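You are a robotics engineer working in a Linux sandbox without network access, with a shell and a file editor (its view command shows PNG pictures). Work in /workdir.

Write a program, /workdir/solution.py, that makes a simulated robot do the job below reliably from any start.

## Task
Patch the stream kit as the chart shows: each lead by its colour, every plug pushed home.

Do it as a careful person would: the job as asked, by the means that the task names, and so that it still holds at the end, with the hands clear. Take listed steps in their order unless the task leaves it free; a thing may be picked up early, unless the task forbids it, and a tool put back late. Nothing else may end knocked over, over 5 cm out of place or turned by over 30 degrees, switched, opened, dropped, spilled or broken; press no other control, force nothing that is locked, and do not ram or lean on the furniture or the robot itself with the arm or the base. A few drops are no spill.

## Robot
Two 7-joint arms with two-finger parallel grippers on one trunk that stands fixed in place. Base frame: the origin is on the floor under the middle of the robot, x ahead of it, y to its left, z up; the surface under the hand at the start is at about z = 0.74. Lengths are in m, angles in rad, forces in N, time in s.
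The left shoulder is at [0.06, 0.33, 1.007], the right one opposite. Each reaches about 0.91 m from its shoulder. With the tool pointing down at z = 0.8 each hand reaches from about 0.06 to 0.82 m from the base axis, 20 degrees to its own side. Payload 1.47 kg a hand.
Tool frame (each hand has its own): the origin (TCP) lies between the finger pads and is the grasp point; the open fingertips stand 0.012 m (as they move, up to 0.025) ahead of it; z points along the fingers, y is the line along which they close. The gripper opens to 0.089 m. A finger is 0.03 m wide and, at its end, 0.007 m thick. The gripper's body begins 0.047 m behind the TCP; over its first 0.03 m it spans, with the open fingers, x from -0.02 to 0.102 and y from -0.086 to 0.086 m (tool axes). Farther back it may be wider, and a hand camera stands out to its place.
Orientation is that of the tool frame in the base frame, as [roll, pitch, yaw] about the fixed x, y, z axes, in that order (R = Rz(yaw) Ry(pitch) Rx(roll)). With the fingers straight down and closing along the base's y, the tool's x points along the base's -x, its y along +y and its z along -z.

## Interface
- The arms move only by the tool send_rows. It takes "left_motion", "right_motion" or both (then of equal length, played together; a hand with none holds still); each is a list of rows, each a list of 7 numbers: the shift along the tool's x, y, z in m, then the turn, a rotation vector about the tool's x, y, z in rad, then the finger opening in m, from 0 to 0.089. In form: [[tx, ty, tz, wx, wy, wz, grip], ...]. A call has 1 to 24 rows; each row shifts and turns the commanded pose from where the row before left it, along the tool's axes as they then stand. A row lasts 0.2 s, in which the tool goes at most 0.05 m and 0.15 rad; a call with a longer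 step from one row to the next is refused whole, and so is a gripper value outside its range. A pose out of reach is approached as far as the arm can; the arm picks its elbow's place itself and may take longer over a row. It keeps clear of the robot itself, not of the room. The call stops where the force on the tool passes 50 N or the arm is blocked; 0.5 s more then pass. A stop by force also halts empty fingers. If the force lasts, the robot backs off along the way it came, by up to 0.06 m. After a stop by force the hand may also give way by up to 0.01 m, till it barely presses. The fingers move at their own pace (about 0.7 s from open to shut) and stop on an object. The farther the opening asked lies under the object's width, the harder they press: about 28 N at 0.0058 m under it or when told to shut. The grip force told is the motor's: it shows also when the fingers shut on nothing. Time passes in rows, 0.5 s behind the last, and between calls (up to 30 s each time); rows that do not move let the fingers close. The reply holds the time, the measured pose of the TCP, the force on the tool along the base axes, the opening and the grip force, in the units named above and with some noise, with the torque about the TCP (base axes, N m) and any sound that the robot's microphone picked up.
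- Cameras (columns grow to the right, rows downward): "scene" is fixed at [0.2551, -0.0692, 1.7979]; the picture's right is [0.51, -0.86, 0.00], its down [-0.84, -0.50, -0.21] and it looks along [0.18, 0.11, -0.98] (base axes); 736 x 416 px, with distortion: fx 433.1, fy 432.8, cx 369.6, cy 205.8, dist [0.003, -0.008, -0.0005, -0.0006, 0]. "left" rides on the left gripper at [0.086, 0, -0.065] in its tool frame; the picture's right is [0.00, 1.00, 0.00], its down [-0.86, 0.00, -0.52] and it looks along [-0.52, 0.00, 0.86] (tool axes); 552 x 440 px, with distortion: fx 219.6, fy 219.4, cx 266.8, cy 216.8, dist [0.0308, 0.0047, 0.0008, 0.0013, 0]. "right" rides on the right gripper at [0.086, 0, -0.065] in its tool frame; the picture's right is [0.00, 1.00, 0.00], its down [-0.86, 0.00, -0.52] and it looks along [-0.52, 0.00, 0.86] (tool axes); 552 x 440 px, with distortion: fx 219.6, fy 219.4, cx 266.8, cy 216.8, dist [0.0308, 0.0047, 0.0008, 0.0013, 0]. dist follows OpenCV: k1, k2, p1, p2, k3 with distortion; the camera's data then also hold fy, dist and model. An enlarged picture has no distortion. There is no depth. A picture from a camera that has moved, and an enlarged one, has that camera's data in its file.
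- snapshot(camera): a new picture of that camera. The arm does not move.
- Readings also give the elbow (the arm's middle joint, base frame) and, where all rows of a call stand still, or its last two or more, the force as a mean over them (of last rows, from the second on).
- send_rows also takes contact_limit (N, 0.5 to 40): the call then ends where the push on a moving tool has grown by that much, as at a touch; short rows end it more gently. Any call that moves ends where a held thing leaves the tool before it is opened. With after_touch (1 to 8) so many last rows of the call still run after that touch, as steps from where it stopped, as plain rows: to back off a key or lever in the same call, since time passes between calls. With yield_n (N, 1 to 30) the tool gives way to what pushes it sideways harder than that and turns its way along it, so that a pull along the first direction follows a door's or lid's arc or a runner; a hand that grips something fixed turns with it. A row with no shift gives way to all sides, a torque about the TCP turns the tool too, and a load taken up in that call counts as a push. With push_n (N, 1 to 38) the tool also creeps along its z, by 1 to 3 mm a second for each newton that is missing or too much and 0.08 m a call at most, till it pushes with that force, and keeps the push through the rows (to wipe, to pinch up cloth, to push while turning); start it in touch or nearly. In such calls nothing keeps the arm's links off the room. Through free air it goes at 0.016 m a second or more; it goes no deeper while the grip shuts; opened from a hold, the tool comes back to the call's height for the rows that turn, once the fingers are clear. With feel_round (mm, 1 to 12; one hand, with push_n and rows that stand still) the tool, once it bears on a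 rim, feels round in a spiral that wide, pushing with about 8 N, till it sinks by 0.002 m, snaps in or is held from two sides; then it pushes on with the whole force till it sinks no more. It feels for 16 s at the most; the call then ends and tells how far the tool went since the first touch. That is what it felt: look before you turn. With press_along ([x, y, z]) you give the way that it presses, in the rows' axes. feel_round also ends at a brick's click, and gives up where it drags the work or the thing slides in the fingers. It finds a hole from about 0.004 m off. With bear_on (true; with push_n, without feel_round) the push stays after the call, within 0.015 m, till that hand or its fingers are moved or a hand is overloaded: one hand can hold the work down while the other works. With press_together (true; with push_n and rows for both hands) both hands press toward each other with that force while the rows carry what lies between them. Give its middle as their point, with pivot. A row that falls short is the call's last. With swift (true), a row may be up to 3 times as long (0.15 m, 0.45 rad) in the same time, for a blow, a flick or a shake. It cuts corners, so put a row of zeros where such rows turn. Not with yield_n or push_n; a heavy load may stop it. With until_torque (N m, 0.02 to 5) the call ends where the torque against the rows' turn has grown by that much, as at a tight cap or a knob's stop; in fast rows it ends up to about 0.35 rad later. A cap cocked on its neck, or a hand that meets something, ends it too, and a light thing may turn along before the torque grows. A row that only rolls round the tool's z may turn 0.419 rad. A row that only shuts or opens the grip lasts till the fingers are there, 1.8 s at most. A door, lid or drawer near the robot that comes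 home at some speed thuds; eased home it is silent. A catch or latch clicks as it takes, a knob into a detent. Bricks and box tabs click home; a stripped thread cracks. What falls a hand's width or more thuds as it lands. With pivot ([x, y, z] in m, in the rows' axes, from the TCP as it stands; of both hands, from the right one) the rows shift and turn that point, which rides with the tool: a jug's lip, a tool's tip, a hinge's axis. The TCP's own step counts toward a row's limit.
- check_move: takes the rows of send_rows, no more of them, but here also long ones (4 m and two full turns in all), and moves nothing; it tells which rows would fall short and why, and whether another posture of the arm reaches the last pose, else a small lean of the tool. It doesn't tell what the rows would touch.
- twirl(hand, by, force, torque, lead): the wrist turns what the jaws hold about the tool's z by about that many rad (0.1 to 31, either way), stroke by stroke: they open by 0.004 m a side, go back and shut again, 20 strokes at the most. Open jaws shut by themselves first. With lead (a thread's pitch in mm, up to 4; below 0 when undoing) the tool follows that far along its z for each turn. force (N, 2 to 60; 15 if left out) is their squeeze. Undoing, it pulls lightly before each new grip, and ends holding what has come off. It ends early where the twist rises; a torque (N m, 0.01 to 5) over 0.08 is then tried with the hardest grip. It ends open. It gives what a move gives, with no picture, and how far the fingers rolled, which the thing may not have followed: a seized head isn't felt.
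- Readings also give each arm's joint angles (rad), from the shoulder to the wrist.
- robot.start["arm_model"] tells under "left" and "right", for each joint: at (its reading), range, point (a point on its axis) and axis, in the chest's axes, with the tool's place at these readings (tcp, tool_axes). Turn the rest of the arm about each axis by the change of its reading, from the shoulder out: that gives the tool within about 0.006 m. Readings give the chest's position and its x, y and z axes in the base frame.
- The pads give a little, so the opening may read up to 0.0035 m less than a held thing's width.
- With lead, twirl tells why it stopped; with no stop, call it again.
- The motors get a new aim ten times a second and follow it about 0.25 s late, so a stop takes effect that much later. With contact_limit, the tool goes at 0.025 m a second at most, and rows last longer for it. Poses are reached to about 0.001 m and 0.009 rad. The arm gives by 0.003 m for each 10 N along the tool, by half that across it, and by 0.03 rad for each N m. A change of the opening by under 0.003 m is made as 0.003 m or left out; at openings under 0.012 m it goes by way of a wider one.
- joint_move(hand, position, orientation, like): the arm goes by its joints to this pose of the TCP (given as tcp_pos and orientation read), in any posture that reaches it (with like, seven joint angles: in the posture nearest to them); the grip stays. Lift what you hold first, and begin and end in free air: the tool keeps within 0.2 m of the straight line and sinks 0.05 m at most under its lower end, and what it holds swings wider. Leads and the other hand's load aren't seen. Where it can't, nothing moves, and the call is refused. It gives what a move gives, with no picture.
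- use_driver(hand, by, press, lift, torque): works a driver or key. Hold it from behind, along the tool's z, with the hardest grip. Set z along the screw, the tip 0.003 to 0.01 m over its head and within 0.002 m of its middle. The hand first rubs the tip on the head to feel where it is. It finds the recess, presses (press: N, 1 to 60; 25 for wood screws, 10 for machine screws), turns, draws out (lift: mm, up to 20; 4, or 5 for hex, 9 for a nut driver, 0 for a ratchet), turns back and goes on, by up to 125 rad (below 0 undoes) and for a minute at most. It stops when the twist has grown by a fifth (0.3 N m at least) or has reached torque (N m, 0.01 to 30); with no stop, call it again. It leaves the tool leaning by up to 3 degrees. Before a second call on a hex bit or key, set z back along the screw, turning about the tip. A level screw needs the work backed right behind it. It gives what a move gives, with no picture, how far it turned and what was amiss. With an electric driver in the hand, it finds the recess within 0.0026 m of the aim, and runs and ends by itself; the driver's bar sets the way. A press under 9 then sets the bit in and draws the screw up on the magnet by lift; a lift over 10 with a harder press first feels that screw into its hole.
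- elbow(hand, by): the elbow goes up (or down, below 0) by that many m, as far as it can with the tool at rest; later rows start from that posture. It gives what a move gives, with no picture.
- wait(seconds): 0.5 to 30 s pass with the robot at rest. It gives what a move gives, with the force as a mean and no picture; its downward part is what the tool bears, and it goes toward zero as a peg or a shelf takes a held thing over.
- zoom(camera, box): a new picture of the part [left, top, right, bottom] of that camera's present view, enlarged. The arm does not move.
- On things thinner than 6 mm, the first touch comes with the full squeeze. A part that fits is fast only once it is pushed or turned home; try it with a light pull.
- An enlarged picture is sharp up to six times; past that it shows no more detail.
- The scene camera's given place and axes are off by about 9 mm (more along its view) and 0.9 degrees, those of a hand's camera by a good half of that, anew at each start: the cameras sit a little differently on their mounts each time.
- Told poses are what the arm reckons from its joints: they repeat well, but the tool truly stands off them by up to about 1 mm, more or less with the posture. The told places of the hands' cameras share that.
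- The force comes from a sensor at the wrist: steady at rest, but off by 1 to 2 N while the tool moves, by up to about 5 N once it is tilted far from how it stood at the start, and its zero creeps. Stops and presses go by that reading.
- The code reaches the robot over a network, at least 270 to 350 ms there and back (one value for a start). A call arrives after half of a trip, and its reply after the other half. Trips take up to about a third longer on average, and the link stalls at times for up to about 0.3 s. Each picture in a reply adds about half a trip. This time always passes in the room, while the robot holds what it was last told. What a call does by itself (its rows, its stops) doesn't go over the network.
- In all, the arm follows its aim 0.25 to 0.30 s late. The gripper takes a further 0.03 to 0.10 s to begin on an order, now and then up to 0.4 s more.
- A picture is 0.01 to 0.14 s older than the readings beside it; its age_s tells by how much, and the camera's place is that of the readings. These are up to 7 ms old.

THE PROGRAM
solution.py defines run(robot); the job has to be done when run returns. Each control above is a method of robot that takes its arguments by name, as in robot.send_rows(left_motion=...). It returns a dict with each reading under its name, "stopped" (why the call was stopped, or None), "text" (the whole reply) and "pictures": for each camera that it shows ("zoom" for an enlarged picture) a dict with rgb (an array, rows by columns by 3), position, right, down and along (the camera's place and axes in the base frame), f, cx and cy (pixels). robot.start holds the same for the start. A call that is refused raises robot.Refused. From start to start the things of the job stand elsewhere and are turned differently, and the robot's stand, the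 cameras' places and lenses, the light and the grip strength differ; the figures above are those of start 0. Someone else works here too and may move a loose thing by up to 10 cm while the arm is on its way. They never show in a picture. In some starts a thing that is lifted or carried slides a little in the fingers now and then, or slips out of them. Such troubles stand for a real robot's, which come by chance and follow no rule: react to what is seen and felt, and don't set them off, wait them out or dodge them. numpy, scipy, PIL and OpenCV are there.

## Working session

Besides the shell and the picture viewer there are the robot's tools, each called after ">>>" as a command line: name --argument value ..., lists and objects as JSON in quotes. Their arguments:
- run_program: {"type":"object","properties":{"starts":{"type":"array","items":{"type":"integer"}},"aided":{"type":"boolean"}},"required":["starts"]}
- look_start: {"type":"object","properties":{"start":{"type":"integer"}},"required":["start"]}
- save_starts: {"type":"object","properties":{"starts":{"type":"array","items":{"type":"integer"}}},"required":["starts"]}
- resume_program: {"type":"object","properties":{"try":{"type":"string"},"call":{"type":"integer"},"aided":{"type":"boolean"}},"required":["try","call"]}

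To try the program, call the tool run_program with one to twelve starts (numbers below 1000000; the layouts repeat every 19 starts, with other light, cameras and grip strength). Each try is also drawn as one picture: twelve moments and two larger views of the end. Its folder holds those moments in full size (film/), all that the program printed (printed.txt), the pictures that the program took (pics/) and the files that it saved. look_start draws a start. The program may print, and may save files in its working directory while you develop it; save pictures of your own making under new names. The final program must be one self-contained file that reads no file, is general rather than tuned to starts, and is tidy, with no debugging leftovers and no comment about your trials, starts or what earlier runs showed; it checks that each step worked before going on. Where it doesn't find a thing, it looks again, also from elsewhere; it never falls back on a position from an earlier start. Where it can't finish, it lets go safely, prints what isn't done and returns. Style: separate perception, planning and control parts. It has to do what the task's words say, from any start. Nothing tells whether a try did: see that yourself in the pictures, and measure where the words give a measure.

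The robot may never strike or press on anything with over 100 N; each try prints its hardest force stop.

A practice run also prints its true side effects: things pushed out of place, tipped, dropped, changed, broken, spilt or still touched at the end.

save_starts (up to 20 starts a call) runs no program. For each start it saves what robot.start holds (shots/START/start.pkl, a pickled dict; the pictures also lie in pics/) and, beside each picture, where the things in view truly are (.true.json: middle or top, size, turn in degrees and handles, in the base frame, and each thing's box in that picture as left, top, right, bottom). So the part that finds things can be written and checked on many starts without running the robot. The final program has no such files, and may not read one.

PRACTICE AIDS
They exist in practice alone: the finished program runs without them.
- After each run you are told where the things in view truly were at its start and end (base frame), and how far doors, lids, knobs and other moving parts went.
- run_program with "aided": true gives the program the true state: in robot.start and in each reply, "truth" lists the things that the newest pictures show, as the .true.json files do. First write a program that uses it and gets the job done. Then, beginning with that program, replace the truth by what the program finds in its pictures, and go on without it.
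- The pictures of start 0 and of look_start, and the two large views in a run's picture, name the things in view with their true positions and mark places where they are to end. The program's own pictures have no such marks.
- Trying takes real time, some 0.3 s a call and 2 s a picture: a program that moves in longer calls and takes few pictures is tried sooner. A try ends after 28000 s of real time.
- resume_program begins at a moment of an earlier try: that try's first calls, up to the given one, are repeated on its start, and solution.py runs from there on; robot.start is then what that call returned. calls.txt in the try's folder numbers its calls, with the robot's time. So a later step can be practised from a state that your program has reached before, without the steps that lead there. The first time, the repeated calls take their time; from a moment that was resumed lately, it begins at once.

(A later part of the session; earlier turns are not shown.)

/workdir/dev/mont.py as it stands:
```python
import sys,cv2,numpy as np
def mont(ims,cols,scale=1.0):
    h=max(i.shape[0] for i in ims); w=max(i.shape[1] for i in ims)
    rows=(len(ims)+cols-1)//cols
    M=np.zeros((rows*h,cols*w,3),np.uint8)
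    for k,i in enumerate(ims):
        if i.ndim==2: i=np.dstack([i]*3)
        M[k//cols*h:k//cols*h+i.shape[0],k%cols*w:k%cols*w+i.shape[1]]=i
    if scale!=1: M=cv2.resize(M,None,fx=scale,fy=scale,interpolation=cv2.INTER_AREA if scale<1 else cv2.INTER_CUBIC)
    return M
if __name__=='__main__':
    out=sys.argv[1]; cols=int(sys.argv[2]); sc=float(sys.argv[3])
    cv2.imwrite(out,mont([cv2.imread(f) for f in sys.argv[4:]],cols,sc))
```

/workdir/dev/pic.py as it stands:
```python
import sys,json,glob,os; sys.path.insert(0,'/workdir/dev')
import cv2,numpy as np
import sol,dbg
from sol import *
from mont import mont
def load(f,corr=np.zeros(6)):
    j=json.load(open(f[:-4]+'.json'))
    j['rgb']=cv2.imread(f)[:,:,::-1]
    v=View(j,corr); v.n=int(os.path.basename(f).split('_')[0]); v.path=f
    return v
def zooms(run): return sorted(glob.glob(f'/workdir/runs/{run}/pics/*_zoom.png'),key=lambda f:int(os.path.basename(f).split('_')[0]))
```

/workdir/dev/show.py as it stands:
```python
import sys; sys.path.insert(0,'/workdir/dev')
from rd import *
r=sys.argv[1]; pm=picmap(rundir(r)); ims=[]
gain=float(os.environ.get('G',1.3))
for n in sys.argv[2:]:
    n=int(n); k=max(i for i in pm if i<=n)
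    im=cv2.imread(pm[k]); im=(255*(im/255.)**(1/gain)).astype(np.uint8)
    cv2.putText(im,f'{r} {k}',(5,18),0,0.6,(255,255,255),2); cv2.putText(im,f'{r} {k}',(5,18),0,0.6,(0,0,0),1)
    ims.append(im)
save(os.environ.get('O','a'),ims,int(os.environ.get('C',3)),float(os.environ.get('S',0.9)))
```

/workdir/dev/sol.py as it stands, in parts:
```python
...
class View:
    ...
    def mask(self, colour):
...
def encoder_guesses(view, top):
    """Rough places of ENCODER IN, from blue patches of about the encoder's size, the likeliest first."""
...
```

>>> run_program --starts '[24,25,26,27,32,110,111,112,113,114,115,116]' --aided true

```text
start 24: the program ran to its end; ended at 1157 s after 568 calls; force stops 0; side effects: none; picture: runs/033_start24/film.png
truly, at the start (base frame, m): red lead middle [0.503, 0.126, 0.743]; red plug middle [0.517, 0.263, 0.747], turned 65.0 degrees; red plug middle [0.561, 0.251, 0.747], turned 8.0 degrees; blue lead middle [0.431, 0.224, 0.743]; blue plug middle [0.426, 0.352, 0.747], turned 26.0 degrees; blue plug middle [0.472, 0.349, 0.747], turned 2.0 degrees; yellow lead middle [0.379, 0.008, 0.743]; yellow plug middle [0.389, 0.145, 0.747], turned -3.0 degrees; yellow plug middle [0.434, 0.134, 0.747], turned 160.0 degrees; green lead middle [0.54, -0.166, 0.743]; green plug middle [0.48, -0.042, 0.747], turned 36.0 degrees; green plug middle [0.524, -0.029, 0.747], turned 70.0 degrees; purple lead middle [0.395, -0.354, 0.743]; purple plug middle [0.39, -0.224, 0.747], turned -93.0 degrees; purple plug middle [0.436, -0.231, 0.747], turned -105.0 degrees
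truly, at the end (base frame, m): red lead middle [0.582, 0.258, 0.821]; red plug middle [0.612, 0.415, 0.79], turned 3.0 degrees; red plug middle [0.612, 0.13, 0.79], turned -81.0 degrees; blue lead middle [0.564, 0.148, 0.816]; blue plug middle [0.612, 0.285, 0.79], turned -74.0 degrees; blue plug middle [0.612, 0.09, 0.79], turned -85.0 degrees; yellow lead middle [0.563, -0.085, 0.802]; yellow plug middle [0.612, 0.01, 0.79], turned -20.0 degrees; yellow plug middle [0.612, -0.128, 0.79], turned -84.0 degrees; green lead middle [0.573, -0.185, 0.823]; green plug middle [0.612, -0.03, 0.79], turned -18.0 degrees; green plug middle [0.612, -0.275, 0.79], turned -61.0 degrees; purple lead middle [0.591, -0.279, 0.83]; purple plug middle [0.612, -0.173, 0.801], turned 90.0 degrees; purple plug middle [0.612, -0.385, 0.799], turned -91.0 degrees
All ten plugs are home.

start 25: the program ran to its end; ended at 1239 s after 605 calls; force stops 0; side effects: none; picture: runs/033_start25/film.png
truly, at the start (base frame, m): red lead middle [0.347, 0.151, 0.743]; red plug middle [0.347, 0.289, 0.747], turned 21.0 degrees; red plug middle [0.392, 0.281, 0.747], turned 61.0 degrees; blue lead middle [0.232, 0.291, 0.743]; blue plug middle [0.244, 0.429, 0.747], turned -7.0 degrees; blue plug middle [0.289, 0.418, 0.747], turned 1.0 degrees; yellow lead middle [0.257, -0.047, 0.743]; yellow plug middle [0.249, 0.091, 0.747], turned 120.0 degrees; yellow plug middle [0.294, 0.086, 0.747], turned 154.0 degrees; green lead middle [0.4, -0.191, 0.743]; green plug middle [0.352, -0.065, 0.747], turned 26.0 degrees; green plug middle [0.396, -0.052, 0.747], turned -177.0 degrees; purple lead middle [0.246, -0.31, 0.743]; purple plug middle [0.227, -0.182, 0.747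], turned -87.0 degrees; purple plug middle [0.273, -0.184, 0.747], turned -98.0 degrees; patch chart middle [0.721, 0.083, 0.873], turned -96.0 degrees
truly, at the end (base frame, m): red lead middle [0.425, 0.245, 0.835]; red plug middle [0.462, 0.415, 0.79], turned -49.0 degrees; red plug middle [0.462, 0.13, 0.79], turned -80.0 degrees; blue lead middle [0.414, 0.18, 0.812]; blue plug middle [0.462, 0.285, 0.79], turned -39.0 degrees; blue plug middle [0.462, 0.09, 0.79], turned -89.0 degrees; yellow lead middle [0.422, -0.095, 0.806]; yellow plug middle [0.462, 0.01, 0.79], turned 10.0 degrees; yellow plug middle [0.462, -0.128, 0.79], turned -85.0 degrees; green lead middle [0.413, -0.161, 0.843]; green plug middle [0.462, -0.275, 0.79], turned -67.0 degrees; green plug middle [0.462, -0.03, 0.79], turned 85.0 degrees; purple lead middle [0.4, -0.302, 0.851]; purple plug middle [0.462, -0.385, 0.799], turned -91.0 degrees
All ten plugs are home.

start 26: the program ran to its end; ended at 1251 s after 600 calls; force stops 0; side effects: none; picture: runs/033_start26/film.png
truly, at the start (base frame, m): red lead middle [0.362, 0.062, 0.743]; red plug middle [0.322, 0.196, 0.747], turned 83.0 degrees; red plug middle [0.383, 0.199, 0.748], turned -36.0 degrees; blue lead middle [0.374, 0.233, 0.743]; blue plug middle [0.315, 0.358, 0.747], turned 62.0 degrees; blue plug middle [0.36, 0.371, 0.747], turned 32.0 degrees; yellow lead middle [0.305, -0.143, 0.743]; yellow plug middle [0.255, -0.014, 0.747], turned -166.0 degrees; yellow plug middle [0.291, -0.008, 0.747], turned 41.0 degrees; green lead middle [0.359, -0.226, 0.744]; green plug middle [0.363, -0.088, 0.747], turned 177.0 degrees; green plug middle [0.397, -0.096, 0.747], turned 77.0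 degrees; purple lead middle [0.328, -0.325, 0.744]; purple plug middle [0.243, -0.222, 0.747], turned 122.0 degrees; purple plug middle [0.281, -0.21, 0.748], turned -55.0 degrees
truly, at the end (base frame, m): red lead middle [0.422, 0.22, 0.868]; red plug middle [0.462, 0.08, 0.79], turned -82.0 degrees; red plug middle [0.462, 0.365, 0.79], turned 14.0 degrees; blue lead middle [0.445, 0.122, 0.803]; blue plug middle [0.462, 0.235, 0.79], turned 70.0 degrees; blue plug middle [0.462, 0.04, 0.79], turned -82.0 degrees; yellow lead middle [0.412, -0.147, 0.813]; yellow plug middle [0.462, -0.04, 0.79], turned -42.0 degrees; yellow plug middle [0.462, -0.178, 0.79], turned -92.0 degrees; green lead middle [0.423, -0.238, 0.826]; green plug middle [0.462, -0.08, 0.79], turned -22.0 degrees; green plug middle [0.462, -0.325, 0.79], turned -64.0 degrees; purple lead middle [0.44, -0.328, 0.827]; purple plug middle [0.462, -0.222, 0.799], turned 90.0 degrees; purple plug middle [0.462, -0.435, 0.799], turned -91.0 degrees
All ten plugs are home.

start 27: the program ran to its end; ended at 1164 s after 548 calls; force stops 0; side effects: none; picture: runs/033_start27/film.png
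truly, at the start (base frame, m): red lead middle [0.464, 0.047, 0.743]; red plug middle [0.468, 0.185, 0.747], turned 28.0 degrees; red plug middle [0.513, 0.176, 0.747], turned 13.0 degrees; blue lead middle [0.377, 0.23, 0.743]; blue plug middle [0.404, 0.365, 0.747], turned 5.0 degrees; blue plug middle [0.447, 0.349, 0.747], turned -11.0 degrees; yellow lead middle [0.36, -0.058, 0.743]; yellow plug middle [0.333, 0.078, 0.747], turned 20.0 degrees; yellow plug middle [0.38, 0.079, 0.747], turned 164.0 degrees; green lead middle [0.445, -0.193, 0.743]; green plug middle [0.452, -0.056, 0.747], turned 25.0 degrees; green plug middle [0.497, -0.065, 0.747], turned 74.0 degrees; purple lead middle [0.369, -0.331, 0.743]; purple plug middle [0.33, -0.207, 0.747], turned -78.0 degrees; purple plug middle [0.376, -0.202, 0.747], turned -90.0 degrees
truly, at the end (base frame, m): red lead middle [0.563, 0.213, 0.869]; red plug middle [0.562, 0.365, 0.79], turned -35.0 degrees; red plug middle [0.562, 0.08, 0.79], turned -76.0 degrees; blue lead middle [0.552, 0.16, 0.853]; blue plug middle [0.562, 0.235, 0.79], turned -67.0 degrees; blue plug middle [0.562, 0.04, 0.79], turned -82.0 degrees; yellow lead middle [0.516, -0.145, 0.805]; yellow plug middle [0.562, -0.04, 0.79], turned -38.0 degrees; yellow plug middle [0.562, -0.178, 0.79], turned -91.0 degrees; green lead middle [0.536, -0.227, 0.803]; green plug middle [0.562, -0.08, 0.79], turned -6.0 degrees; green plug middle [0.562, -0.325, 0.79], turned -86.0 degrees; purple lead middle [0.526, -0.339, 0.818]; purple plug middle [0.562, -0.222, 0.799], turned 90.0 degrees; purple plug middle [0.562, -0.435, 0.799], turned -91.0 degrees
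CROWD CAM OUT: a finger landed on something
All ten plugs are home.

start 32: the program ran to its end; ended at 1573 s after 721 calls; force stops 0; side effects: none; picture: runs/033_start32/film.png
truly, at the start (base frame, m): red lead middle [0.553, 0.044, 0.743]; red plug middle [0.511, 0.169, 0.747], turned 35.0 degrees; red plug middle [0.554, 0.184, 0.747], turned 33.0 degrees; blue lead middle [0.502, 0.288, 0.743]; blue plug middle [0.414, 0.394, 0.747], turned 53.0 degrees; blue plug middle [0.453, 0.417, 0.747], turned 40.0 degrees; yellow lead middle [0.476, -0.113, 0.744]; yellow plug middle [0.407, 0.007, 0.747], turned -160.0 degrees; yellow plug middle [0.45, 0.022, 0.747], turned -160.0 degrees; green lead middle [0.515, -0.235, 0.745]; green plug middle [0.524, -0.143, 0.747], turned -159.0 degrees; green plug middle [0.536, -0.117, 0.747], turned -157.0 degrees; purple lead middle [0.442, -0.409, 0.743]; purple plug middle [0.402, -0.286, 0.747], turned -71.0 degrees; purple plug middle [0.447, -0.28, 0.747], turned -91.0 degrees; patch chart middle [0.839, -0.127, 0.873], turned -77.0 degrees
truly, at the end (base frame, m): red lead middle [0.575, 0.192, 0.831]; red plug middle [0.612, 0.365, 0.79], turned -65.0 degrees; red plug middle [0.612, 0.08, 0.79], turned -88.0 degrees; blue lead middle [0.564, 0.128, 0.815]; blue plug middle [0.612, 0.235, 0.79], turned -47.0 degrees; blue plug middle [0.612, 0.04, 0.79], turned -80.0 degrees; yellow lead middle [0.56, -0.141, 0.841]; yellow plug middle [0.612, -0.178, 0.79], turned -42.0 degrees; yellow plug middle [0.612, -0.04, 0.79], turned 163.0 degrees; green lead middle [0.56, -0.21, 0.815]; green plug middle [0.612, -0.325, 0.79], turned -59.0 degrees; green plug middle [0.612, -0.08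, 0.79], turned 88.0 degrees; purple lead middle [0.593, -0.323, 0.826]; purple plug middle [0.612, -0.222, 0.799], turned 89.0 degrees; purple plug middle [0.612, -0.435, 0.799], turned -91.0 degrees
ENCODER IN: a finger landed on something
ENCODER IN: a finger landed on something
SWITCHER PGM: a finger landed on something
All ten plugs are home.

start 110: the program ran to its end; ended at 1361 s after 649 calls; force stops 0; side effects: none; picture: runs/033_start110/film.png
truly, at the start (base frame, m): red lead middle [0.383, 0.076, 0.743]; red plug middle [0.375, 0.214, 0.747], turned 68.0 degrees; red plug middle [0.421, 0.209, 0.747], turned 17.0 degrees; blue lead middle [0.394, 0.269, 0.743]; blue plug middle [0.421, 0.405, 0.747], turned 4.0 degrees; blue plug middle [0.464, 0.388, 0.747], turned -10.0 degrees; yellow lead middle [0.274, -0.102, 0.743]; yellow plug middle [0.294, 0.035, 0.747], turned -17.0 degrees; yellow plug middle [0.337, 0.02, 0.747], turned -17.0 degrees; green lead middle [0.362, -0.207, 0.743]; green plug middle [0.394, -0.073, 0.747], turned 31.0 degrees; green plug middle [0.437, -0.091, 0.747], turned 97.0 degrees; purple lead middle [0.275, -0.359, 0.743]; purple plug middle [0.299, -0.231, 0.747], turned -98.0 degrees; purple plug middle [0.342, -0.248, 0.748], turned -111.0 degrees; patch chart middle [0.746, -0.095, 0.873], turned -75.0 degrees
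truly, at the end (base frame, m): red lead middle [0.494, 0.268, 0.867]; red plug middle [0.512, 0.13, 0.79], turned -94.0 degrees; red plug middle [0.512, 0.415, 0.79], turned -128.0 degrees; blue lead middle [0.479, 0.166, 0.799]; blue plug middle [0.512, 0.285, 0.79], turned 66.0 degrees; blue plug middle [0.512, 0.09, 0.79], turned -82.0 degrees; yellow lead middle [0.457, -0.097, 0.82]; yellow plug middle [0.512, 0.01, 0.79], turned -71.0 degrees; yellow plug middle [0.512, -0.128, 0.79], turned -75.0 degrees; green lead middle [0.477, -0.182, 0.812]; green plug middle [0.512, -0.03, 0.79], turned -25.0 degrees; green plug middle [0.512, -0.275, 0.79], turned -69.0 degrees; purple lead middle [0.493, -0.279, 0.826]; purple plug middle [0.512, -0.172, 0.799], turned 90.0 degrees; purple plug middle [0.512, -0.385, 0.799], turned -91.0 degrees
SWITCHER VIEW: the plug lies askew in the fingers
STAGE CAM OUT: a finger landed on something
STAGE CAM OUT: the plug no longer lies where it was seen
All ten plugs are home.

start 111: the program ran to its end; ended at 39 s after 24 calls; force stops 0; side effects: none; picture: runs/033_start111/film.png
truly, at the start (base frame, m): red lead middle [0.454, 0.219, 0.743]; red plug middle [0.412, 0.344, 0.747], turned 37.0 degrees; red plug middle [0.456, 0.359, 0.747], turned 31.0 degrees; blue lead middle [0.32, 0.369, 0.743]; blue plug middle [0.296, 0.505, 0.747], turned 26.0 degrees; blue plug middle [0.342, 0.505, 0.747], turned 10.0 degrees; yellow lead middle [0.325, 0.004, 0.743]; yellow plug middle [0.294, 0.087, 0.747], turned 133.0 degrees; yellow plug middle [0.339, 0.098, 0.747], turned 165.0 degrees; green lead middle [0.367, -0.096, 0.743]; green plug middle [0.415, 0.034, 0.747], turned 146.0 degrees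; green plug middle [0.455, 0.01, 0.747], turned 133.0 degrees; purple lead middle [0.312, -0.204, 0.744]; purple plug middle [0.285, -0.077, 0.747], turned -38.0 degrees; purple plug middle [0.331, -0.076, 0.748], turned -89.0 degrees; patch chart middle [0.7, 0.218, 0.873], turned -89.0 degrees
truly, at the end (base frame, m): red lead middle [0.454, 0.219, 0.743]; red plug middle [0.412, 0.344, 0.747], turned 37.0 degrees; red plug middle [0.456, 0.359, 0.747], turned 31.0 degrees; blue lead middle [0.32, 0.369, 0.743]; blue plug middle [0.296, 0.505, 0.747], turned 26.0 degrees; blue plug middle [0.342, 0.505, 0.747], turned 10.0 degrees; yellow lead middle [0.325, 0.004, 0.743]; yellow plug middle [0.294, 0.087, 0.747], turned 133.0 degrees; yellow plug middle [0.339, 0.098, 0.747], turned 165.0 degrees; green lead middle [0.367, -0.096, 0.743]; green plug middle [0.415, 0.034, 0.747], turned 146.0 degrees; green plug middle [0.455, 0.01, 0.747], turned 133.0 degrees; purple lead middle [0.312, -0.204, 0.744]; purple plug middle [0.285, -0.077, 0.747], turned -38.0 degrees; purple plug middle [0.331, -0.076, 0.748], turned -89.0 degrees
Stopped: the kit was not found.
Not done: no plug is home in MODEM NET, SCREEN IN, ENCODER NET, ENCODER IN, SWITCHER VIEW, SWITCHER PGM, SWITCHER IN 3, SWITCHER IN 2, CROWD CAM OUT, STAGE CAM OUT.

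start 112: the program ran to its end; ended at 1244 s after 591 calls; force stops 0; side effects: none; picture: runs/033_start112/film.png
truly, at the start (base frame, m): red lead middle [0.37, 0.048, 0.743]; red plug middle [0.377, 0.186, 0.747], turned 96.0 degrees; red plug middle [0.422, 0.176, 0.747], turned 29.0 degrees; blue lead middle [0.378, 0.261, 0.743]; blue plug middle [0.398, 0.391, 0.747], turned 8.0 degrees; blue plug middle [0.444, 0.385, 0.747], turned -1.0 degrees; yellow lead middle [0.257, -0.175, 0.739]; yellow plug middle [0.288, -0.04, 0.747], turned -25.0 degrees; yellow plug middle [0.33, -0.059, 0.747], turned -24.0 degrees; green lead middle [0.4, -0.265, 0.743]; green plug middle [0.419, -0.126, 0.747], turned -16.0 degrees; green plug middle [0.462, -0.144, 0.747], turned 141.0 degrees; purple lead middle [0.344, -0.468, 0.743]; purple plug middle [0.304, -0.344, 0.747], turned -72.0 degrees; purple plug middle [0.349, -0.338, 0.747], turned -78.0 degrees; patch chart middle [0.771, 0.005, 0.873], turned -93.0 degrees
truly, at the end (base frame, m): red lead middle [0.473, 0.159, 0.831]; red plug middle [0.512, 0.315, 0.79], turned -24.0 degrees; red plug middle [0.512, 0.03, 0.79], turned -76.0 degrees; blue lead middle [0.464, 0.067, 0.806]; blue plug middle [0.512, 0.185, 0.79], turned -54.0 degrees; blue plug middle [0.512, -0.01, 0.79], turned -83.0 degrees; yellow lead middle [0.473, -0.2, 0.805]; yellow plug middle [0.512, -0.09, 0.79], turned -40.0 degrees; yellow plug middle [0.512, -0.228, 0.79], turned -56.0 degrees; green lead middle [0.472, -0.288, 0.825]; green plug middle [0.512, -0.13, 0.79], turned -46.0 degrees; green plug middle [0.512, -0.375, 0.79], turned -62.0 degrees; purple lead middle [0.489, -0.379, 0.828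]; purple plug middle [0.512, -0.485, 0.799], turned -91.0 degrees; windshield middle [0.4, 0.87, 0.77], turned -90.0 degrees
SWITCHER VIEW: the plug lies askew in the fingers, or something is caught with it
All ten plugs are home.

start 113: the program ran to its end; ended at 1360 s after 632 calls; force stops 0; side effects: none; picture: runs/033_start113/film.png
truly, at the start (base frame, m): red lead middle [0.413, 0.101, 0.743]; red plug middle [0.415, 0.221, 0.747], turned 36.0 degrees; red plug middle [0.461, 0.227, 0.747], turned 152.0 degrees; blue lead middle [0.349, 0.419, 0.743]; blue plug middle [0.409, 0.543, 0.747], turned -10.0 degrees; blue plug middle [0.447, 0.516, 0.747], turned -26.0 degrees; yellow lead middle [0.357, -0.086, 0.743]; yellow plug middle [0.293, 0.036, 0.747], turned 84.0 degrees; yellow plug middle [0.337, 0.05, 0.747], turned 176.0 degrees; green lead middle [0.381, -0.125, 0.746]; green plug middle [0.417, 0.007, 0.747], turned 116.0 degrees; green plug middle [0.458, -0.013, 0.747], turned -21.0 degrees; purple lead middle [0.385, -0.29, 0.743]; purple plug middle [0.307, -0.187, 0.747], turned -53.0 degrees; purple plug middle [0.348, -0.166, 0.747], turned 123.0 degrees
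truly, at the end (base frame, m): red lead middle [0.497, 0.306, 0.862]; red plug middle [0.512, 0.465, 0.79], turned -73.0 degrees; red plug middle [0.512, 0.18, 0.79], turned -67.0 degrees; blue lead middle [0.495, 0.261, 0.849]; blue plug middle [0.512, 0.335, 0.79], turned -44.0 degrees; blue plug middle [0.512, 0.14, 0.79], turned -92.0 degrees; yellow lead middle [0.462, -0.047, 0.815]; yellow plug middle [0.512, 0.06, 0.79], turned -37.0 degrees; yellow plug middle [0.512, -0.078, 0.79], turned -88.0 degrees; green lead middle [0.507, -0.107, 0.897]; green plug middle [0.512, -0.225, 0.79], turned 106.0 degrees; green plug middle [0.512, 0.02, 0.79], turned 176.0 degrees; purple lead middle [0.464, -0.254, 0.81]; purple plug middle [0.512, -0.335, 0.799], turned -91.0 degrees
All ten plugs are home.

start 114: the program ran to its end; ended at 1090 s after 542 calls; force stops 0; side effects: none; picture: runs/033_start114/film.png
truly, at the start (base frame, m): red lead middle [0.439, 0.171, 0.745]; red plug middle [0.478, 0.304, 0.747], turned -26.0 degrees; red plug middle [0.519, 0.283, 0.747], turned -24.0 degrees; blue lead middle [0.459, 0.162, 0.744]; blue plug middle [0.369, 0.271, 0.748], turned -57.0 degrees; blue plug middle [0.41, 0.288, 0.748], turned -62.0 degrees; yellow lead middle [0.381, -0.182, 0.744]; yellow plug middle [0.362, -0.045, 0.747], turned 180.0 degrees; yellow plug middle [0.407, -0.048, 0.747], turned 177.0 degrees; green lead middle [0.412, -0.257, 0.744]; green plug middle [0.461, -0.13, 0.748], turned 162.0 degrees; green plug middle [0.503, -0.152, 0.747], turned 3.0 degrees; purple lead middle [0.371, -0.319, 0.745]; purple plug middle [0.336, -0.197, 0.747], turned -6.0 degrees; purple plug middle [0.359, -0.191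, 0.752], turned -100.0 degrees; patch chart middle [0.829, 0.091, 0.873], turned -84.0 degrees
truly, at the end (base frame, m): red lead middle [0.527, 0.199, 0.835]; red plug middle [0.562, 0.365, 0.79], turned 9.0 degrees; red plug middle [0.562, 0.08, 0.79], turned -82.0 degrees; blue lead middle [0.521, 0.129, 0.816]; blue plug middle [0.562, 0.235, 0.79], turned 13.0 degrees; blue plug middle [0.562, 0.04, 0.79], turned -79.0 degrees; yellow lead middle [0.53, -0.151, 0.807]; yellow plug middle [0.562, -0.04, 0.79], turned 17.0 degrees; yellow plug middle [0.562, -0.178, 0.79], turned -76.0 degrees; green lead middle [0.529, -0.22, 0.809]; green plug middle [0.562, -0.08, 0.79], turned -72.0 degrees; green plug middle [0.562, -0.325, 0.79], turned -69.0 degrees; purple lead middle [0.524, -0.342, 0.82]; purple plug middle [0.562, -0.223, 0.799], turned 89.0 degrees; purple plug middle [0.562, -0.435, 0.799], turned -91.0 degrees
All ten plugs are home.

start 115: the program ran to its end; ended at 1092 s after 528 calls; force stops 0; side effects: none; picture: runs/033_start115/film.png
truly, at the start (base frame, m): red lead middle [0.518, 0.044, 0.743]; red plug middle [0.509, 0.165, 0.747], turned -22.0 degrees; red plug middle [0.55, 0.143, 0.747], turned -14.0 degrees; blue lead middle [0.495, 0.474, 0.743]; blue plug middle [0.404, 0.546, 0.747], turned 74.0 degrees; blue plug middle [0.427, 0.6, 0.747], turned 41.0 degrees; yellow lead middle [0.427, -0.054, 0.743]; yellow plug middle [0.413, 0.083, 0.747], turned 150.0 degrees; yellow plug middle [0.459, 0.08, 0.747], turned 0.0 degrees; green lead middle [0.481, -0.155, 0.743]; green plug middle [0.502, -0.019, 0.748], turned 4.0 degrees; green plug middle [0.546, -0.033, 0.747], turned 111.0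 degrees; purple lead middle [0.415, -0.341, 0.743]; purple plug middle [0.416, -0.211, 0.747], turned -84.0 degrees; purple plug middle [0.462, -0.22, 0.748], turned -98.0 degrees
truly, at the end (base frame, m): red lead middle [0.596, 0.24, 0.844]; red plug middle [0.612, 0.415, 0.79], turned -62.0 degrees; red plug middle [0.612, 0.13, 0.79], turned -111.0 degrees; blue lead middle [0.54, 0.197, 0.817]; blue plug middle [0.612, 0.285, 0.79], turned -91.0 degrees; blue plug middle [0.612, 0.09, 0.79], turned -85.0 degrees; yellow lead middle [0.564, -0.095, 0.81]; yellow plug middle [0.612, 0.01, 0.79], turned -25.0 degrees; yellow plug middle [0.612, -0.128, 0.79], turned -91.0 degrees; green lead middle [0.581, -0.177, 0.803]; green plug middle [0.612, -0.03, 0.79], turned -62.0 degrees; green plug middle [0.612, -0.275, 0.79], turned -68.0 degrees; purple lead middle [0.576, -0.292, 0.82]; purple plug middle [0.612, -0.172, 0.799], turned 89.0 degrees; purple plug middle [0.612, -0.385, 0.799], turned -91.0 degrees
All ten plugs are home.

start 116: the program ran to its end; ended at 1293 s after 598 calls; force stops 0; side effects: none; picture: runs/033_start116/film.png
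truly, at the start (base frame, m): red lead middle [0.299, 0.09, 0.744]; red plug middle [0.281, 0.227, 0.748], turned -71.0 degrees; red plug middle [0.328, 0.225, 0.747], turned 69.0 degrees; blue lead middle [0.282, 0.224, 0.757]; blue plug middle [0.241, 0.343, 0.747], turned 23.0 degrees; blue plug middle [0.284, 0.359, 0.747], turned -163.0 degrees; yellow lead middle [0.254, -0.1, 0.743]; yellow plug middle [0.244, 0.039, 0.747], turned 11.0 degrees; yellow plug middle [0.29, 0.031, 0.748], turned -21.0 degrees; green lead middle [0.381, -0.272, 0.743]; green plug middle [0.367, -0.134, 0.747], turned 16.0 degrees; green plug middle [0.413, -0.137, 0.747], turned 50.0 degrees; purple lead middle [0.246, -0.348, 0.743]; purple plug middle [0.235, -0.219, 0.747], turned -81.0 degrees; purple plug middle [0.281, -0.223, 0.747], turned -106.0 degrees; patch chart middle [0.663, -0.008, 0.873], turned -93.0 degrees
truly, at the end (base frame, m): red lead middle [0.421, 0.21, 0.854]; red plug middle [0.462, 0.365, 0.79], turned -37.0 degrees; red plug middle [0.462, 0.08, 0.79], turned -77.0 degrees; blue lead middle [0.414, 0.118, 0.81]; blue plug middle [0.462, 0.235, 0.79], turned -60.0 degrees; blue plug middle [0.462, 0.04, 0.79], turned -86.0 degrees; yellow lead middle [0.419, -0.147, 0.804]; yellow plug middle [0.462, -0.04, 0.79], turned -38.0 degrees; yellow plug middle [0.462, -0.178, 0.79], turned -78.0 degrees; green lead middle [0.43, -0.233, 0.808]; green plug middle [0.462, -0.08, 0.79], turned -48.0 degrees; green plug middle [0.462, -0.325, 0.79], turned -59.0 degrees; purple lead middle [0.443, -0.332, 0.825]; purple plug middle [0.462, -0.222, 0.799], turned 90.0 degrees; purple plug middle [0.462, -0.435, 0.799], turned -91.0 degrees
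All ten plugs are home.
```

```bash
cd /workdir; cut -c1-200 runs/033_start111/dbg.txt; python3 dev/mont.py v/a.png 4 0.6 $(ls runs/033_start111/pics/*_zoom.png | sort -V)
```

```text
[  1    1.5]          . send_ l [0.3931, 0.2435, 1.1022] F [0.1, 0.1, 0.1] w 0.03 q [1.05, -0.56, -0.57, 2.07, -0.29, 1.56, -2.59] 
[  2    3.2]          . send_ r [0.3891, -0.0446, 1.0771] F [0.0, 0.0, 0.0] w 0.0295 q [0.64, -0.15, 0.07, 1.89, 0.01, 1.4, -2.44] 
[  2    3.2]    detour
[  3    4.4]          . send_ l [0.3802, 0.2435, 1.1023] F [0.1, 0.0, 0.0] w 0.03 q [1.04, -0.6, -0.54, 2.1, -0.29, 1.57, -2.56] 
[  4    9.5]          . joint l [0.3199, 0.56, 1.0799] F [0.0, 0.0, 0.0] w 0.03 q [-0.15, -0.5, -0.44, 2.14, -0.21, 1.47, 1.06] 
[  5   10.6]          . joint l [0.32, 0.5602, 1.0801] F [0.1, -0.1, 0.0] w 0.03 q [-0.15, -0.5, -0.44, 2.14, -0.21, 1.47, 1.06] 
[  5   10.6]    detour
[  6   11.9]          . send_ r [0.3799, -0.0448, 1.0768] F [0.0, 0.2, 0.0] w 0.0295 q [0.64, -0.17, 0.08, 1.91, 0.01, 1.4, -2.42] 
[  7   14.1]          . joint r [0.3797, -0.2528, 1.0642] F [-0.3, 0.3, 0.5] w 0.0295 q [0.34, -0.56, -0.18, 2.28, 0.1, 1.37, -1.4] 
[  8   15.4]          . joint r [0.4307, -0.2525, 1.0643] F [0.0, 0.0, 0.4] w 0.0295 q [0.44, -0.38, -0.29, 2.14, 0.09, 1.34, -1.42] 
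[ 10   18.3]          . joint r [0.4313, -0.431, 1.064] F [-0.1, -0.1, 0.1] w 0.0295 q [0.35, -0.34, -0.61, 2.04, -0.01, 1.43, -1.8] 
[ 12   21.5]          . joint r [0.4313, -0.0532, 1.0638] F [-0.1, 0.4, 0.3] w 0.0295 q [0.42, -0.15, 0.13, 1.96, 0.2, 1.24, -1.07] 
[ 14   23.7]          . joint r [0.3313, -0.2538, 1.0641] F [-0.2, -0.3, 0.0] w 0.0295 q [0.37, -0.74, -0.17, 2.4, 0.07, 1.42, -1.34] 
[ 16   26.0]          . joint r [0.402, -0.067, 0.9642] F [-0.4, 0.1, 0.2] w 0.0295 q [0.44, -0.2, 0.14, 2.29, 0.22, 0.96, -1.12] 
[ 17   26.0]       socket ENCODER IN 1.56 [ 2.85 10.35]
[ 18   29.0]          . joint r [0.5303, -0.2501, 1.0637] F [-0.1, 0.1, 0.1] w 0.0295 q [0.22, -0.03, -0.14, 1.81, 0.19, 1.35, -1.53] 
[ 20   32.4]          . joint r [0.4319, 0.1265, 1.0641] F [-0.1, 0.4, -0.1] w 0.0295 q [0.65, 0.27, 0.23, 1.48, 0.07, 1.26, -0.72] 
[ 21   32.4]    detour
[ 22   35.1]          . send_ r [0.3788, 0.1279, 1.0642] F [-0.1, 0.4, 0.2] w 0.0295 q [0.68, 0.15, 0.26, 1.64, 0.08, 1.21, -0.66] 
[ 23   37.8]          . joint r [0.3186, -0.5602, 1.0792] F [-0.5, 0.1, 0.3] w 0.0295 q [-0.17, -0.51, -0.42, 2.15, -0.2, 1.46, -2.09] 
[ 24   38.9]          . joint r [0.32, -0.5601, 1.0803] F [0.1, 0.3, 0.5] w 0.0295 q [-0.17, -0.5, -0.42, 2.14, -0.2, 1.46, -2.09] 
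```

View /workdir/v/a.png

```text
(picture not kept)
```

```bash
cd /workdir; awk '/===== ENCODER NET/{f=1} /===== ENCODER IN/{f=0} f' runs/033_start24/dbg.txt | grep -v ' \. ' | cut -c1-220; grep JUDGE runs/033_start24/dbg.txt
```

```text
[171  334.3] ===== ENCODER NET
[179  344.8] SURVEY [ 0.4306 -0.3102  0.7506] [('purple', [0.427, -0.279, 0.748], 121, 0, 0.96)]
[179  344.8] PLAN right plug only [ 0.4271 -0.2788  0.7481] width 0.015 slack 0.0 open 0.033 angle 30 cost 0.1 0.52 [-0.23  0.33 -0.09  1.93  0.64  1.77 -2.62] None
[183  353.9]    relook 0.96 moved [-1.0468  0.244  -0.023 ] 0.4
[188  362.7]       fit 0.51 [ 1.9 -1.1  0.1 -1.3  0. ]
[188  362.7]       fit 0.65 [ 3.3 -0.4 -1.   0.9 -8.5]
[188  362.7]       fit 0.71 [ 1.3 -0.6 -0.   1.  -0.3]
[188  362.7]       fit 0.82 [ 0.8 -0.6  3.3  1.  -4.3]
[188  362.7]    held 0.71 True dtip [0.4 0.  1.3] dang -0.3
[189  362.7]    carry 180 0.28
[196  389.7]       fit 0.52 [-0.4 -0.4 -0.1  0.7  0. ]
[196  389.7]       fit 0.62 [ 2.2 -0.3 -6.   0.7 14.3]
[196  389.7]       fit 0.55 [ 0.4 -0.4 -0.3 -0.1  0.2]
[196  389.7]       fit 0.74 [ 0.8 -0.5 -2.7 -0.1 14.3]
[196  389.7]    held 0.66 True dtip [ 3.9 -0.6 -2.6] dang 14.3
[196  389.7]       socket ENCODER NET 1.11 [-0.15 -0.6 ]
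[196  389.7]       socket ENCODER NET 0.85 [-0.9 -0.6]
[196  389.7]    socket off [-0.0775 -0.5401 -0.256 ]
[199  398.8]    tip [ 0.8 -0.9  0.7] [ 0.1 -0.5  4.9]
[203  405.3]    tip [ 1.9 -0.1 -1.7] [1.8 0.4 4.4]
[207  412.0]    tip [ 0.7  0.  -5.1] [-1.1 -0.3  4.3]
[207  412.0]    entered 3 0.0
[208  414.0]    push 13 0 [-3.7 -1.4 11.8] 7.2 False
[209  416.1]    push 13 0 [-2.6 -0.3 12.7] 7.1 False
[210  418.1]    push 18 0 [-1.6 -0.5 18.7] 5.3 False
[211  420.1]    push 18 0 [-1.4 -0.4 18.7] 5.3 False
[212  422.2]    push 23 0 [-1.9 -0.7 23.7] 5.2 False
[213  424.2]    push 28 0 [-3.6 -1.4 27.7] 5.2 False
[214  428.1]    push 23 2 [ 0.5  0.2 22.8] 5.2 False
[215  430.2]    push 33 0 [-3.5 -0.7 32.8] 5.1 False
[216  434.0]    push 28 2 [-0.2 -0.6 27.5] 5.1 False
[217  437.9]    push 33 2 [-2.1 -1.2 32.6] 5.1 True
[218  439.9]    push after [-0.2 -0.3 32.5] 5.1
[223  448.4]       standing purple 0.96 [-0.2044  0.8654  2.158 ]
[223  448.4]    JUDGE ENCODER NET 0.96 2.2
[226  456.6]       covered [0. 0.]
[103  179.8]    JUDGE MODEM NET 0.94 0.2
[168  327.2]    JUDGE SCREEN IN 0.92 -0.8
[223  448.4]    JUDGE ENCODER NET 0.96 2.2
[265  547.9]    JUDGE ENCODER IN 0.91 -0.3
[328  688.4]    JUDGE SWITCHER VIEW 0.9 -0.9
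[378  779.1]    JUDGE SWITCHER PGM 0.92 -0.8
[418  870.9]    JUDGE SWITCHER IN 3 0.83 -1.4
[461  957.2]    JUDGE SWITCHER IN 2 0.91 -0.4
[500 1035.9]    JUDGE CROWD CAM OUT 0.91 -0.5
[541 1119.5]    JUDGE STAGE CAM OUT 0.92 -0.3
[546 1129.4]    JUDGE STAGE CAM OUT 0.86 -1.4
[548 1132.2]    JUDGE CROWD CAM OUT 0.85 -1.5
[550 1134.2]    JUDGE SWITCHER IN 2 0.76 -1.2
[552 1136.0]    JUDGE SWITCHER IN 3 0.86 -1.4
[554 1137.9]    JUDGE SWITCHER PGM 0.86 -1.5
[556 1140.4]    JUDGE SWITCHER VIEW 0.73 -3.6
[559 1145.6]    JUDGE ENCODER IN 0.73 3.3
[561 1147.3]    JUDGE ENCODER NET 0.84 1.0
[563 1150.0]    JUDGE SCREEN IN 0.84 -1.6
[565 1151.9]    JUDGE MODEM NET 0.79 -1.3
```

```bash
cd /workdir; awk '/^\[19[0-9] |^\[2[012][0-9] /' runs/033_start24/dbg.txt | grep ' \. ' | cut -c1-260 | sed -n 1,40p; C=3 S=0.8 python3 dev/show.py 33.24 188 191 192 196 223 561
```

```text
[190  379.7]          . send_ r [0.5774, -0.154, 0.9121] F [0.0, 0.1, -0.3] w 0.015 q [-0.03, 0.37, 0.63, 1.85, -0.82, 1.17, -1.12] 
[191  384.5]          . send_ r [0.5672, -0.1714, 0.8623] F [0.0, 0.2, -0.3] w 0.015 q [-0.29, 0.2, 0.56, 2.32, -1.02, 0.26, -1.96] 
[194  387.5]          . send_ r [0.5925, -0.1719, 0.8536] F [0.1, 0.3, -0.3] w 0.015 q [-0.27, 0.29, 0.53, 2.23, -1.07, 0.29, -1.95] 
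[195  389.7]          . send_ r [0.5925, -0.1708, 0.8441] F [0.0, 0.2, -0.3] w 0.015 q [-0.25, 0.32, 0.51, 2.22, -1.12, 0.26, -1.91] 
[197  395.0]          . send_ r [0.571, -0.1726, 0.832] F [0.2, 0.6, -0.1] w 0.015 q [-0.13, 0.28, 0.41, 2.27, -2.07, 0.3, -0.93] 
[198  396.8]          . send_ r [0.5714, -0.1728, 0.8269] F [-0.1, 0.3, -0.2] w 0.015 q [-0.13, 0.29, 0.42, 2.27, -2.12, 0.32, -0.88] ['stopped in row 5 (right hand): the force on the tool changed by as much as was asked; the commanded pose now l']
[199  398.8]          . send_ r [0.5712, -0.1728, 0.8268] F [0.1, -0.3, 4.6] w 0.015 q [-0.13, 0.29, 0.42, 2.27, -2.14, 0.32, -0.87] 
[200  400.1]          . send_ r [0.5708, -0.1724, 0.829] F [0.0, 0.5, -0.2] w 0.015 q [-0.13, 0.28, 0.41, 2.27, -2.11, 0.31, -0.9] 
[201  401.6]          . send_ r [0.5827, -0.172, 0.832] F [0.0, 0.2, -0.5] w 0.015 q [-0.13, 0.3, 0.4, 2.24, -2.07, 0.3, -0.94] 
[202  403.3]          . send_ r [0.5827, -0.1719, 0.8264] F [0.4, 0.2, 0.1] w 0.015 q [-0.13, 0.32, 0.4, 2.23, -2.1, 0.31, -0.92] ['stopped in row 4 (right hand): the force on the tool changed by as much as was asked; the commanded pose now l']
[203  405.3]          . send_ r [0.5838, -0.172, 0.825] F [1.8, 0.6, 4.1] w 0.015 q [-0.13, 0.33, 0.41, 2.23, -2.12, 0.32, -0.9] 
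[204  406.5]          . send_ r [0.5825, -0.172, 0.8279] F [-0.1, 0.3, -0.3] w 0.015 q [-0.13, 0.32, 0.4, 2.23, -2.09, 0.31, -0.92] 
[205  407.8]          . send_ r [0.5824, -0.1721, 0.8308] F [0.0, 0.3, -0.3] w 0.015 q [-0.14, 0.3, 0.43, 2.25, -2.21, 0.36, -0.8] 
[206  409.9]          . send_ r [0.5823, -0.1722, 0.8208] F [0.1, 0.3, 0.1] w 0.015 q [-0.14, 0.33, 0.44, 2.25, -2.25, 0.39, -0.76] ['stopped in row 6 (right hand): the force on the tool changed by as much as was asked; the commanded pose now l']
[207  412.0]          . send_ r [0.5823, -0.1719, 0.82] F [-1.1, -0.1, 4.0] w 0.015 q [-0.13, 0.34, 0.44, 2.26, -2.26, 0.4, -0.75] 
[208  414.0]          . send_ r [0.5825, -0.1719, 0.8157] F [-3.7, -1.2, 11.5] w 0.0147 q [-0.13, 0.35, 0.44, 2.26, -2.29, 0.42, -0.73] 
[209  416.1]          . send_ r [0.5824, -0.172, 0.8156] F [-2.6, -0.1, 12.4] w 0.0147 q [-0.14, 0.35, 0.44, 2.26, -2.3, 0.42, -0.72] 
[210  418.1]          . send_ r [0.5824, -0.1721, 0.8138] F [-1.6, -0.3, 18.4] w 0.0147 q [-0.14, 0.36, 0.45, 2.26, -2.31, 0.43, -0.7] 
[211  420.1]          . send_ r [0.5824, -0.1721, 0.8138] F [-1.4, -0.2, 18.4] w 0.0147 q [-0.14, 0.36, 0.45, 2.26, -2.31, 0.43, -0.7] 
[212  422.2]          . send_ r [0.5824, -0.1721, 0.8137] F [-1.9, -0.5, 23.4] w 0.0147 q [-0.13, 0.36, 0.45, 2.26, -2.31, 0.44, -0.7] 
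[213  424.2]          . send_ r [0.5823, -0.172, 0.8137] F [-3.6, -1.2, 27.4] w 0.0147 q [-0.13, 0.36, 0.45, 2.26, -2.32, 0.44, -0.7] 
[214  428.1]          . send_ r [0.5821, -0.1722, 0.8137] F [0.5, 0.4, 22.5] w 0.0147 q [-0.13, 0.35, 0.44, 2.26, -2.34, 0.45, -0.67] 
[215  430.2]          . send_ r [0.582, -0.1721, 0.8136] F [-3.5, -0.5, 32.5] w 0.0147 q [-0.13, 0.35, 0.44, 2.26, -2.34, 0.45, -0.67] 
[216  434.0]          . send_ r [0.5819, -0.1722, 0.8136] F [-0.2, -0.4, 27.2] w 0.0147 q [-0.12, 0.35, 0.44, 2.27, -2.35, 0.45, -0.66] 
[217  437.9]          . send_ r [0.582, -0.1724, 0.8136] F [-2.1, -1.0, 32.3] w 0.0147 q [-0.09, 0.35, 0.41, 2.26, -2.38, 0.44, -0.63] ['heard: snap']
[218  439.9]          . send_ r [0.582, -0.1724, 0.8136] F [-0.2, -0.1, 32.2] w 0.0147 q [-0.09, 0.35, 0.41, 2.26, -2.38, 0.44, -0.63] 
[219  442.0]          . send_ r [0.5816, -0.1731, 0.8138] F [12.3, 4.4, 0.9] w 0.015 q [-0.1, 0.34, 0.39, 2.25, -2.35, 0.39, -0.67] 
[220  444.1]          . send_ r [0.5818, -0.1729, 0.814] F [4.5, 0.9, 1.7] w 0.015 q [-0.09, 0.34, 0.39, 2.25, -2.33, 0.38, -0.69] 
[221  445.9]          . send_ r [0.5818, -0.173, 0.814] F [0.1, 0.3, 0.0] w 0.0199 q [-0.09, 0.35, 0.39, 2.25, -2.33, 0.38, -0.7] 
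[222  448.4]          . send_ r [0.5507, -0.1735, 0.8346] F [0.3, 0.2, 0.1] w 0.0199 q [-0.09, 0.21, 0.39, 2.35, -2.27, 0.34, -0.7] 
[224  452.1]          . send_ r [0.5309, -0.1732, 0.884] F [0.3, 0.2, -0.1] w 0.0199 q [-0.08, 0.02, 0.37, 2.43, -2.07, 0.23, -0.87] 
[225  456.6]          . send_ r [0.53, -0.1734, 0.9494] F [0.1, 0.2, 0.0] w 0.0199 q [-0.11, -0.17, 0.35, 2.48, -1.54, 0.12, -1.4] 
[227  460.3]          . joint r [0.3508, -0.0627, 1.0283] F [0.4, 0.0, -0.1] w 0.0199 q [0.28, -0.4, 0.32, 2.27, 0.31, 1.16, -1.09] 
[229  462.8]          . joint r [0.4534, 0.0921, 1.0078] F [0.1, 0.0, 0.2] w 0.0199 q [0.55, 0.41, 0.37, 1.41, -0.18, 1.39, -0.64] 
```

View /workdir/v/a.png

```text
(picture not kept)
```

```bash
cd /workdir; cat > /tmp/t2.py <<'EOF'
import sys; sys.path.insert(0,'/workdir/dev')
from pic import *
ims=[]
for f in zooms('033_start111'):
    v=load(f); m=v.mask('blue'); h,s,val=v.hsv
    t=(h>192)&(h<238)&(s>0.15)
    print(f,m.sum(),t.sum(),np.percentile(s[t],[10,50,90]).round(2) if t.any() else '',np.percentile(h[t],[10,50,90]).round(0) if t.any() else '', encoder_guesses(v,0.785))
    im=v.rgb[:,:,::-1].copy(); im[m>0]=(255,0,255); ims.append(im)
cv2.imwrite('v/b.png',mont(ims,4,0.6))
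EOF
python3 /tmp/t2.py
```

```text
/workdir/runs/033_start111/pics/011_zoom.png 4048 14270 [0.24 0.34 0.4 ] [220. 223. 226.] []
/workdir/runs/033_start111/pics/013_zoom.png 0 0   []
/workdir/runs/033_start111/pics/016_zoom.png 1550 9863 [0.22 0.32 0.38] [220. 223. 228.] []
/workdir/runs/033_start111/pics/018_zoom.png 11009 14800 [0.25 0.39 0.44] [218. 221. 225.] [array([ 0.5069, -0.0343,  0.785 ])]
/workdir/runs/033_start111/pics/020_zoom.png 24642 44515 [0.29 0.36 0.42] [219. 222. 224.] []
/workdir/runs/033_start111/pics/023_zoom.png 2603 13874 [0.23 0.32 0.4 ] [220. 223. 227.] []
/workdir/runs/033_start111/pics/025_zoom.png 1917 2470 [0.27 0.44 0.58] [218. 220. 227.] []
```

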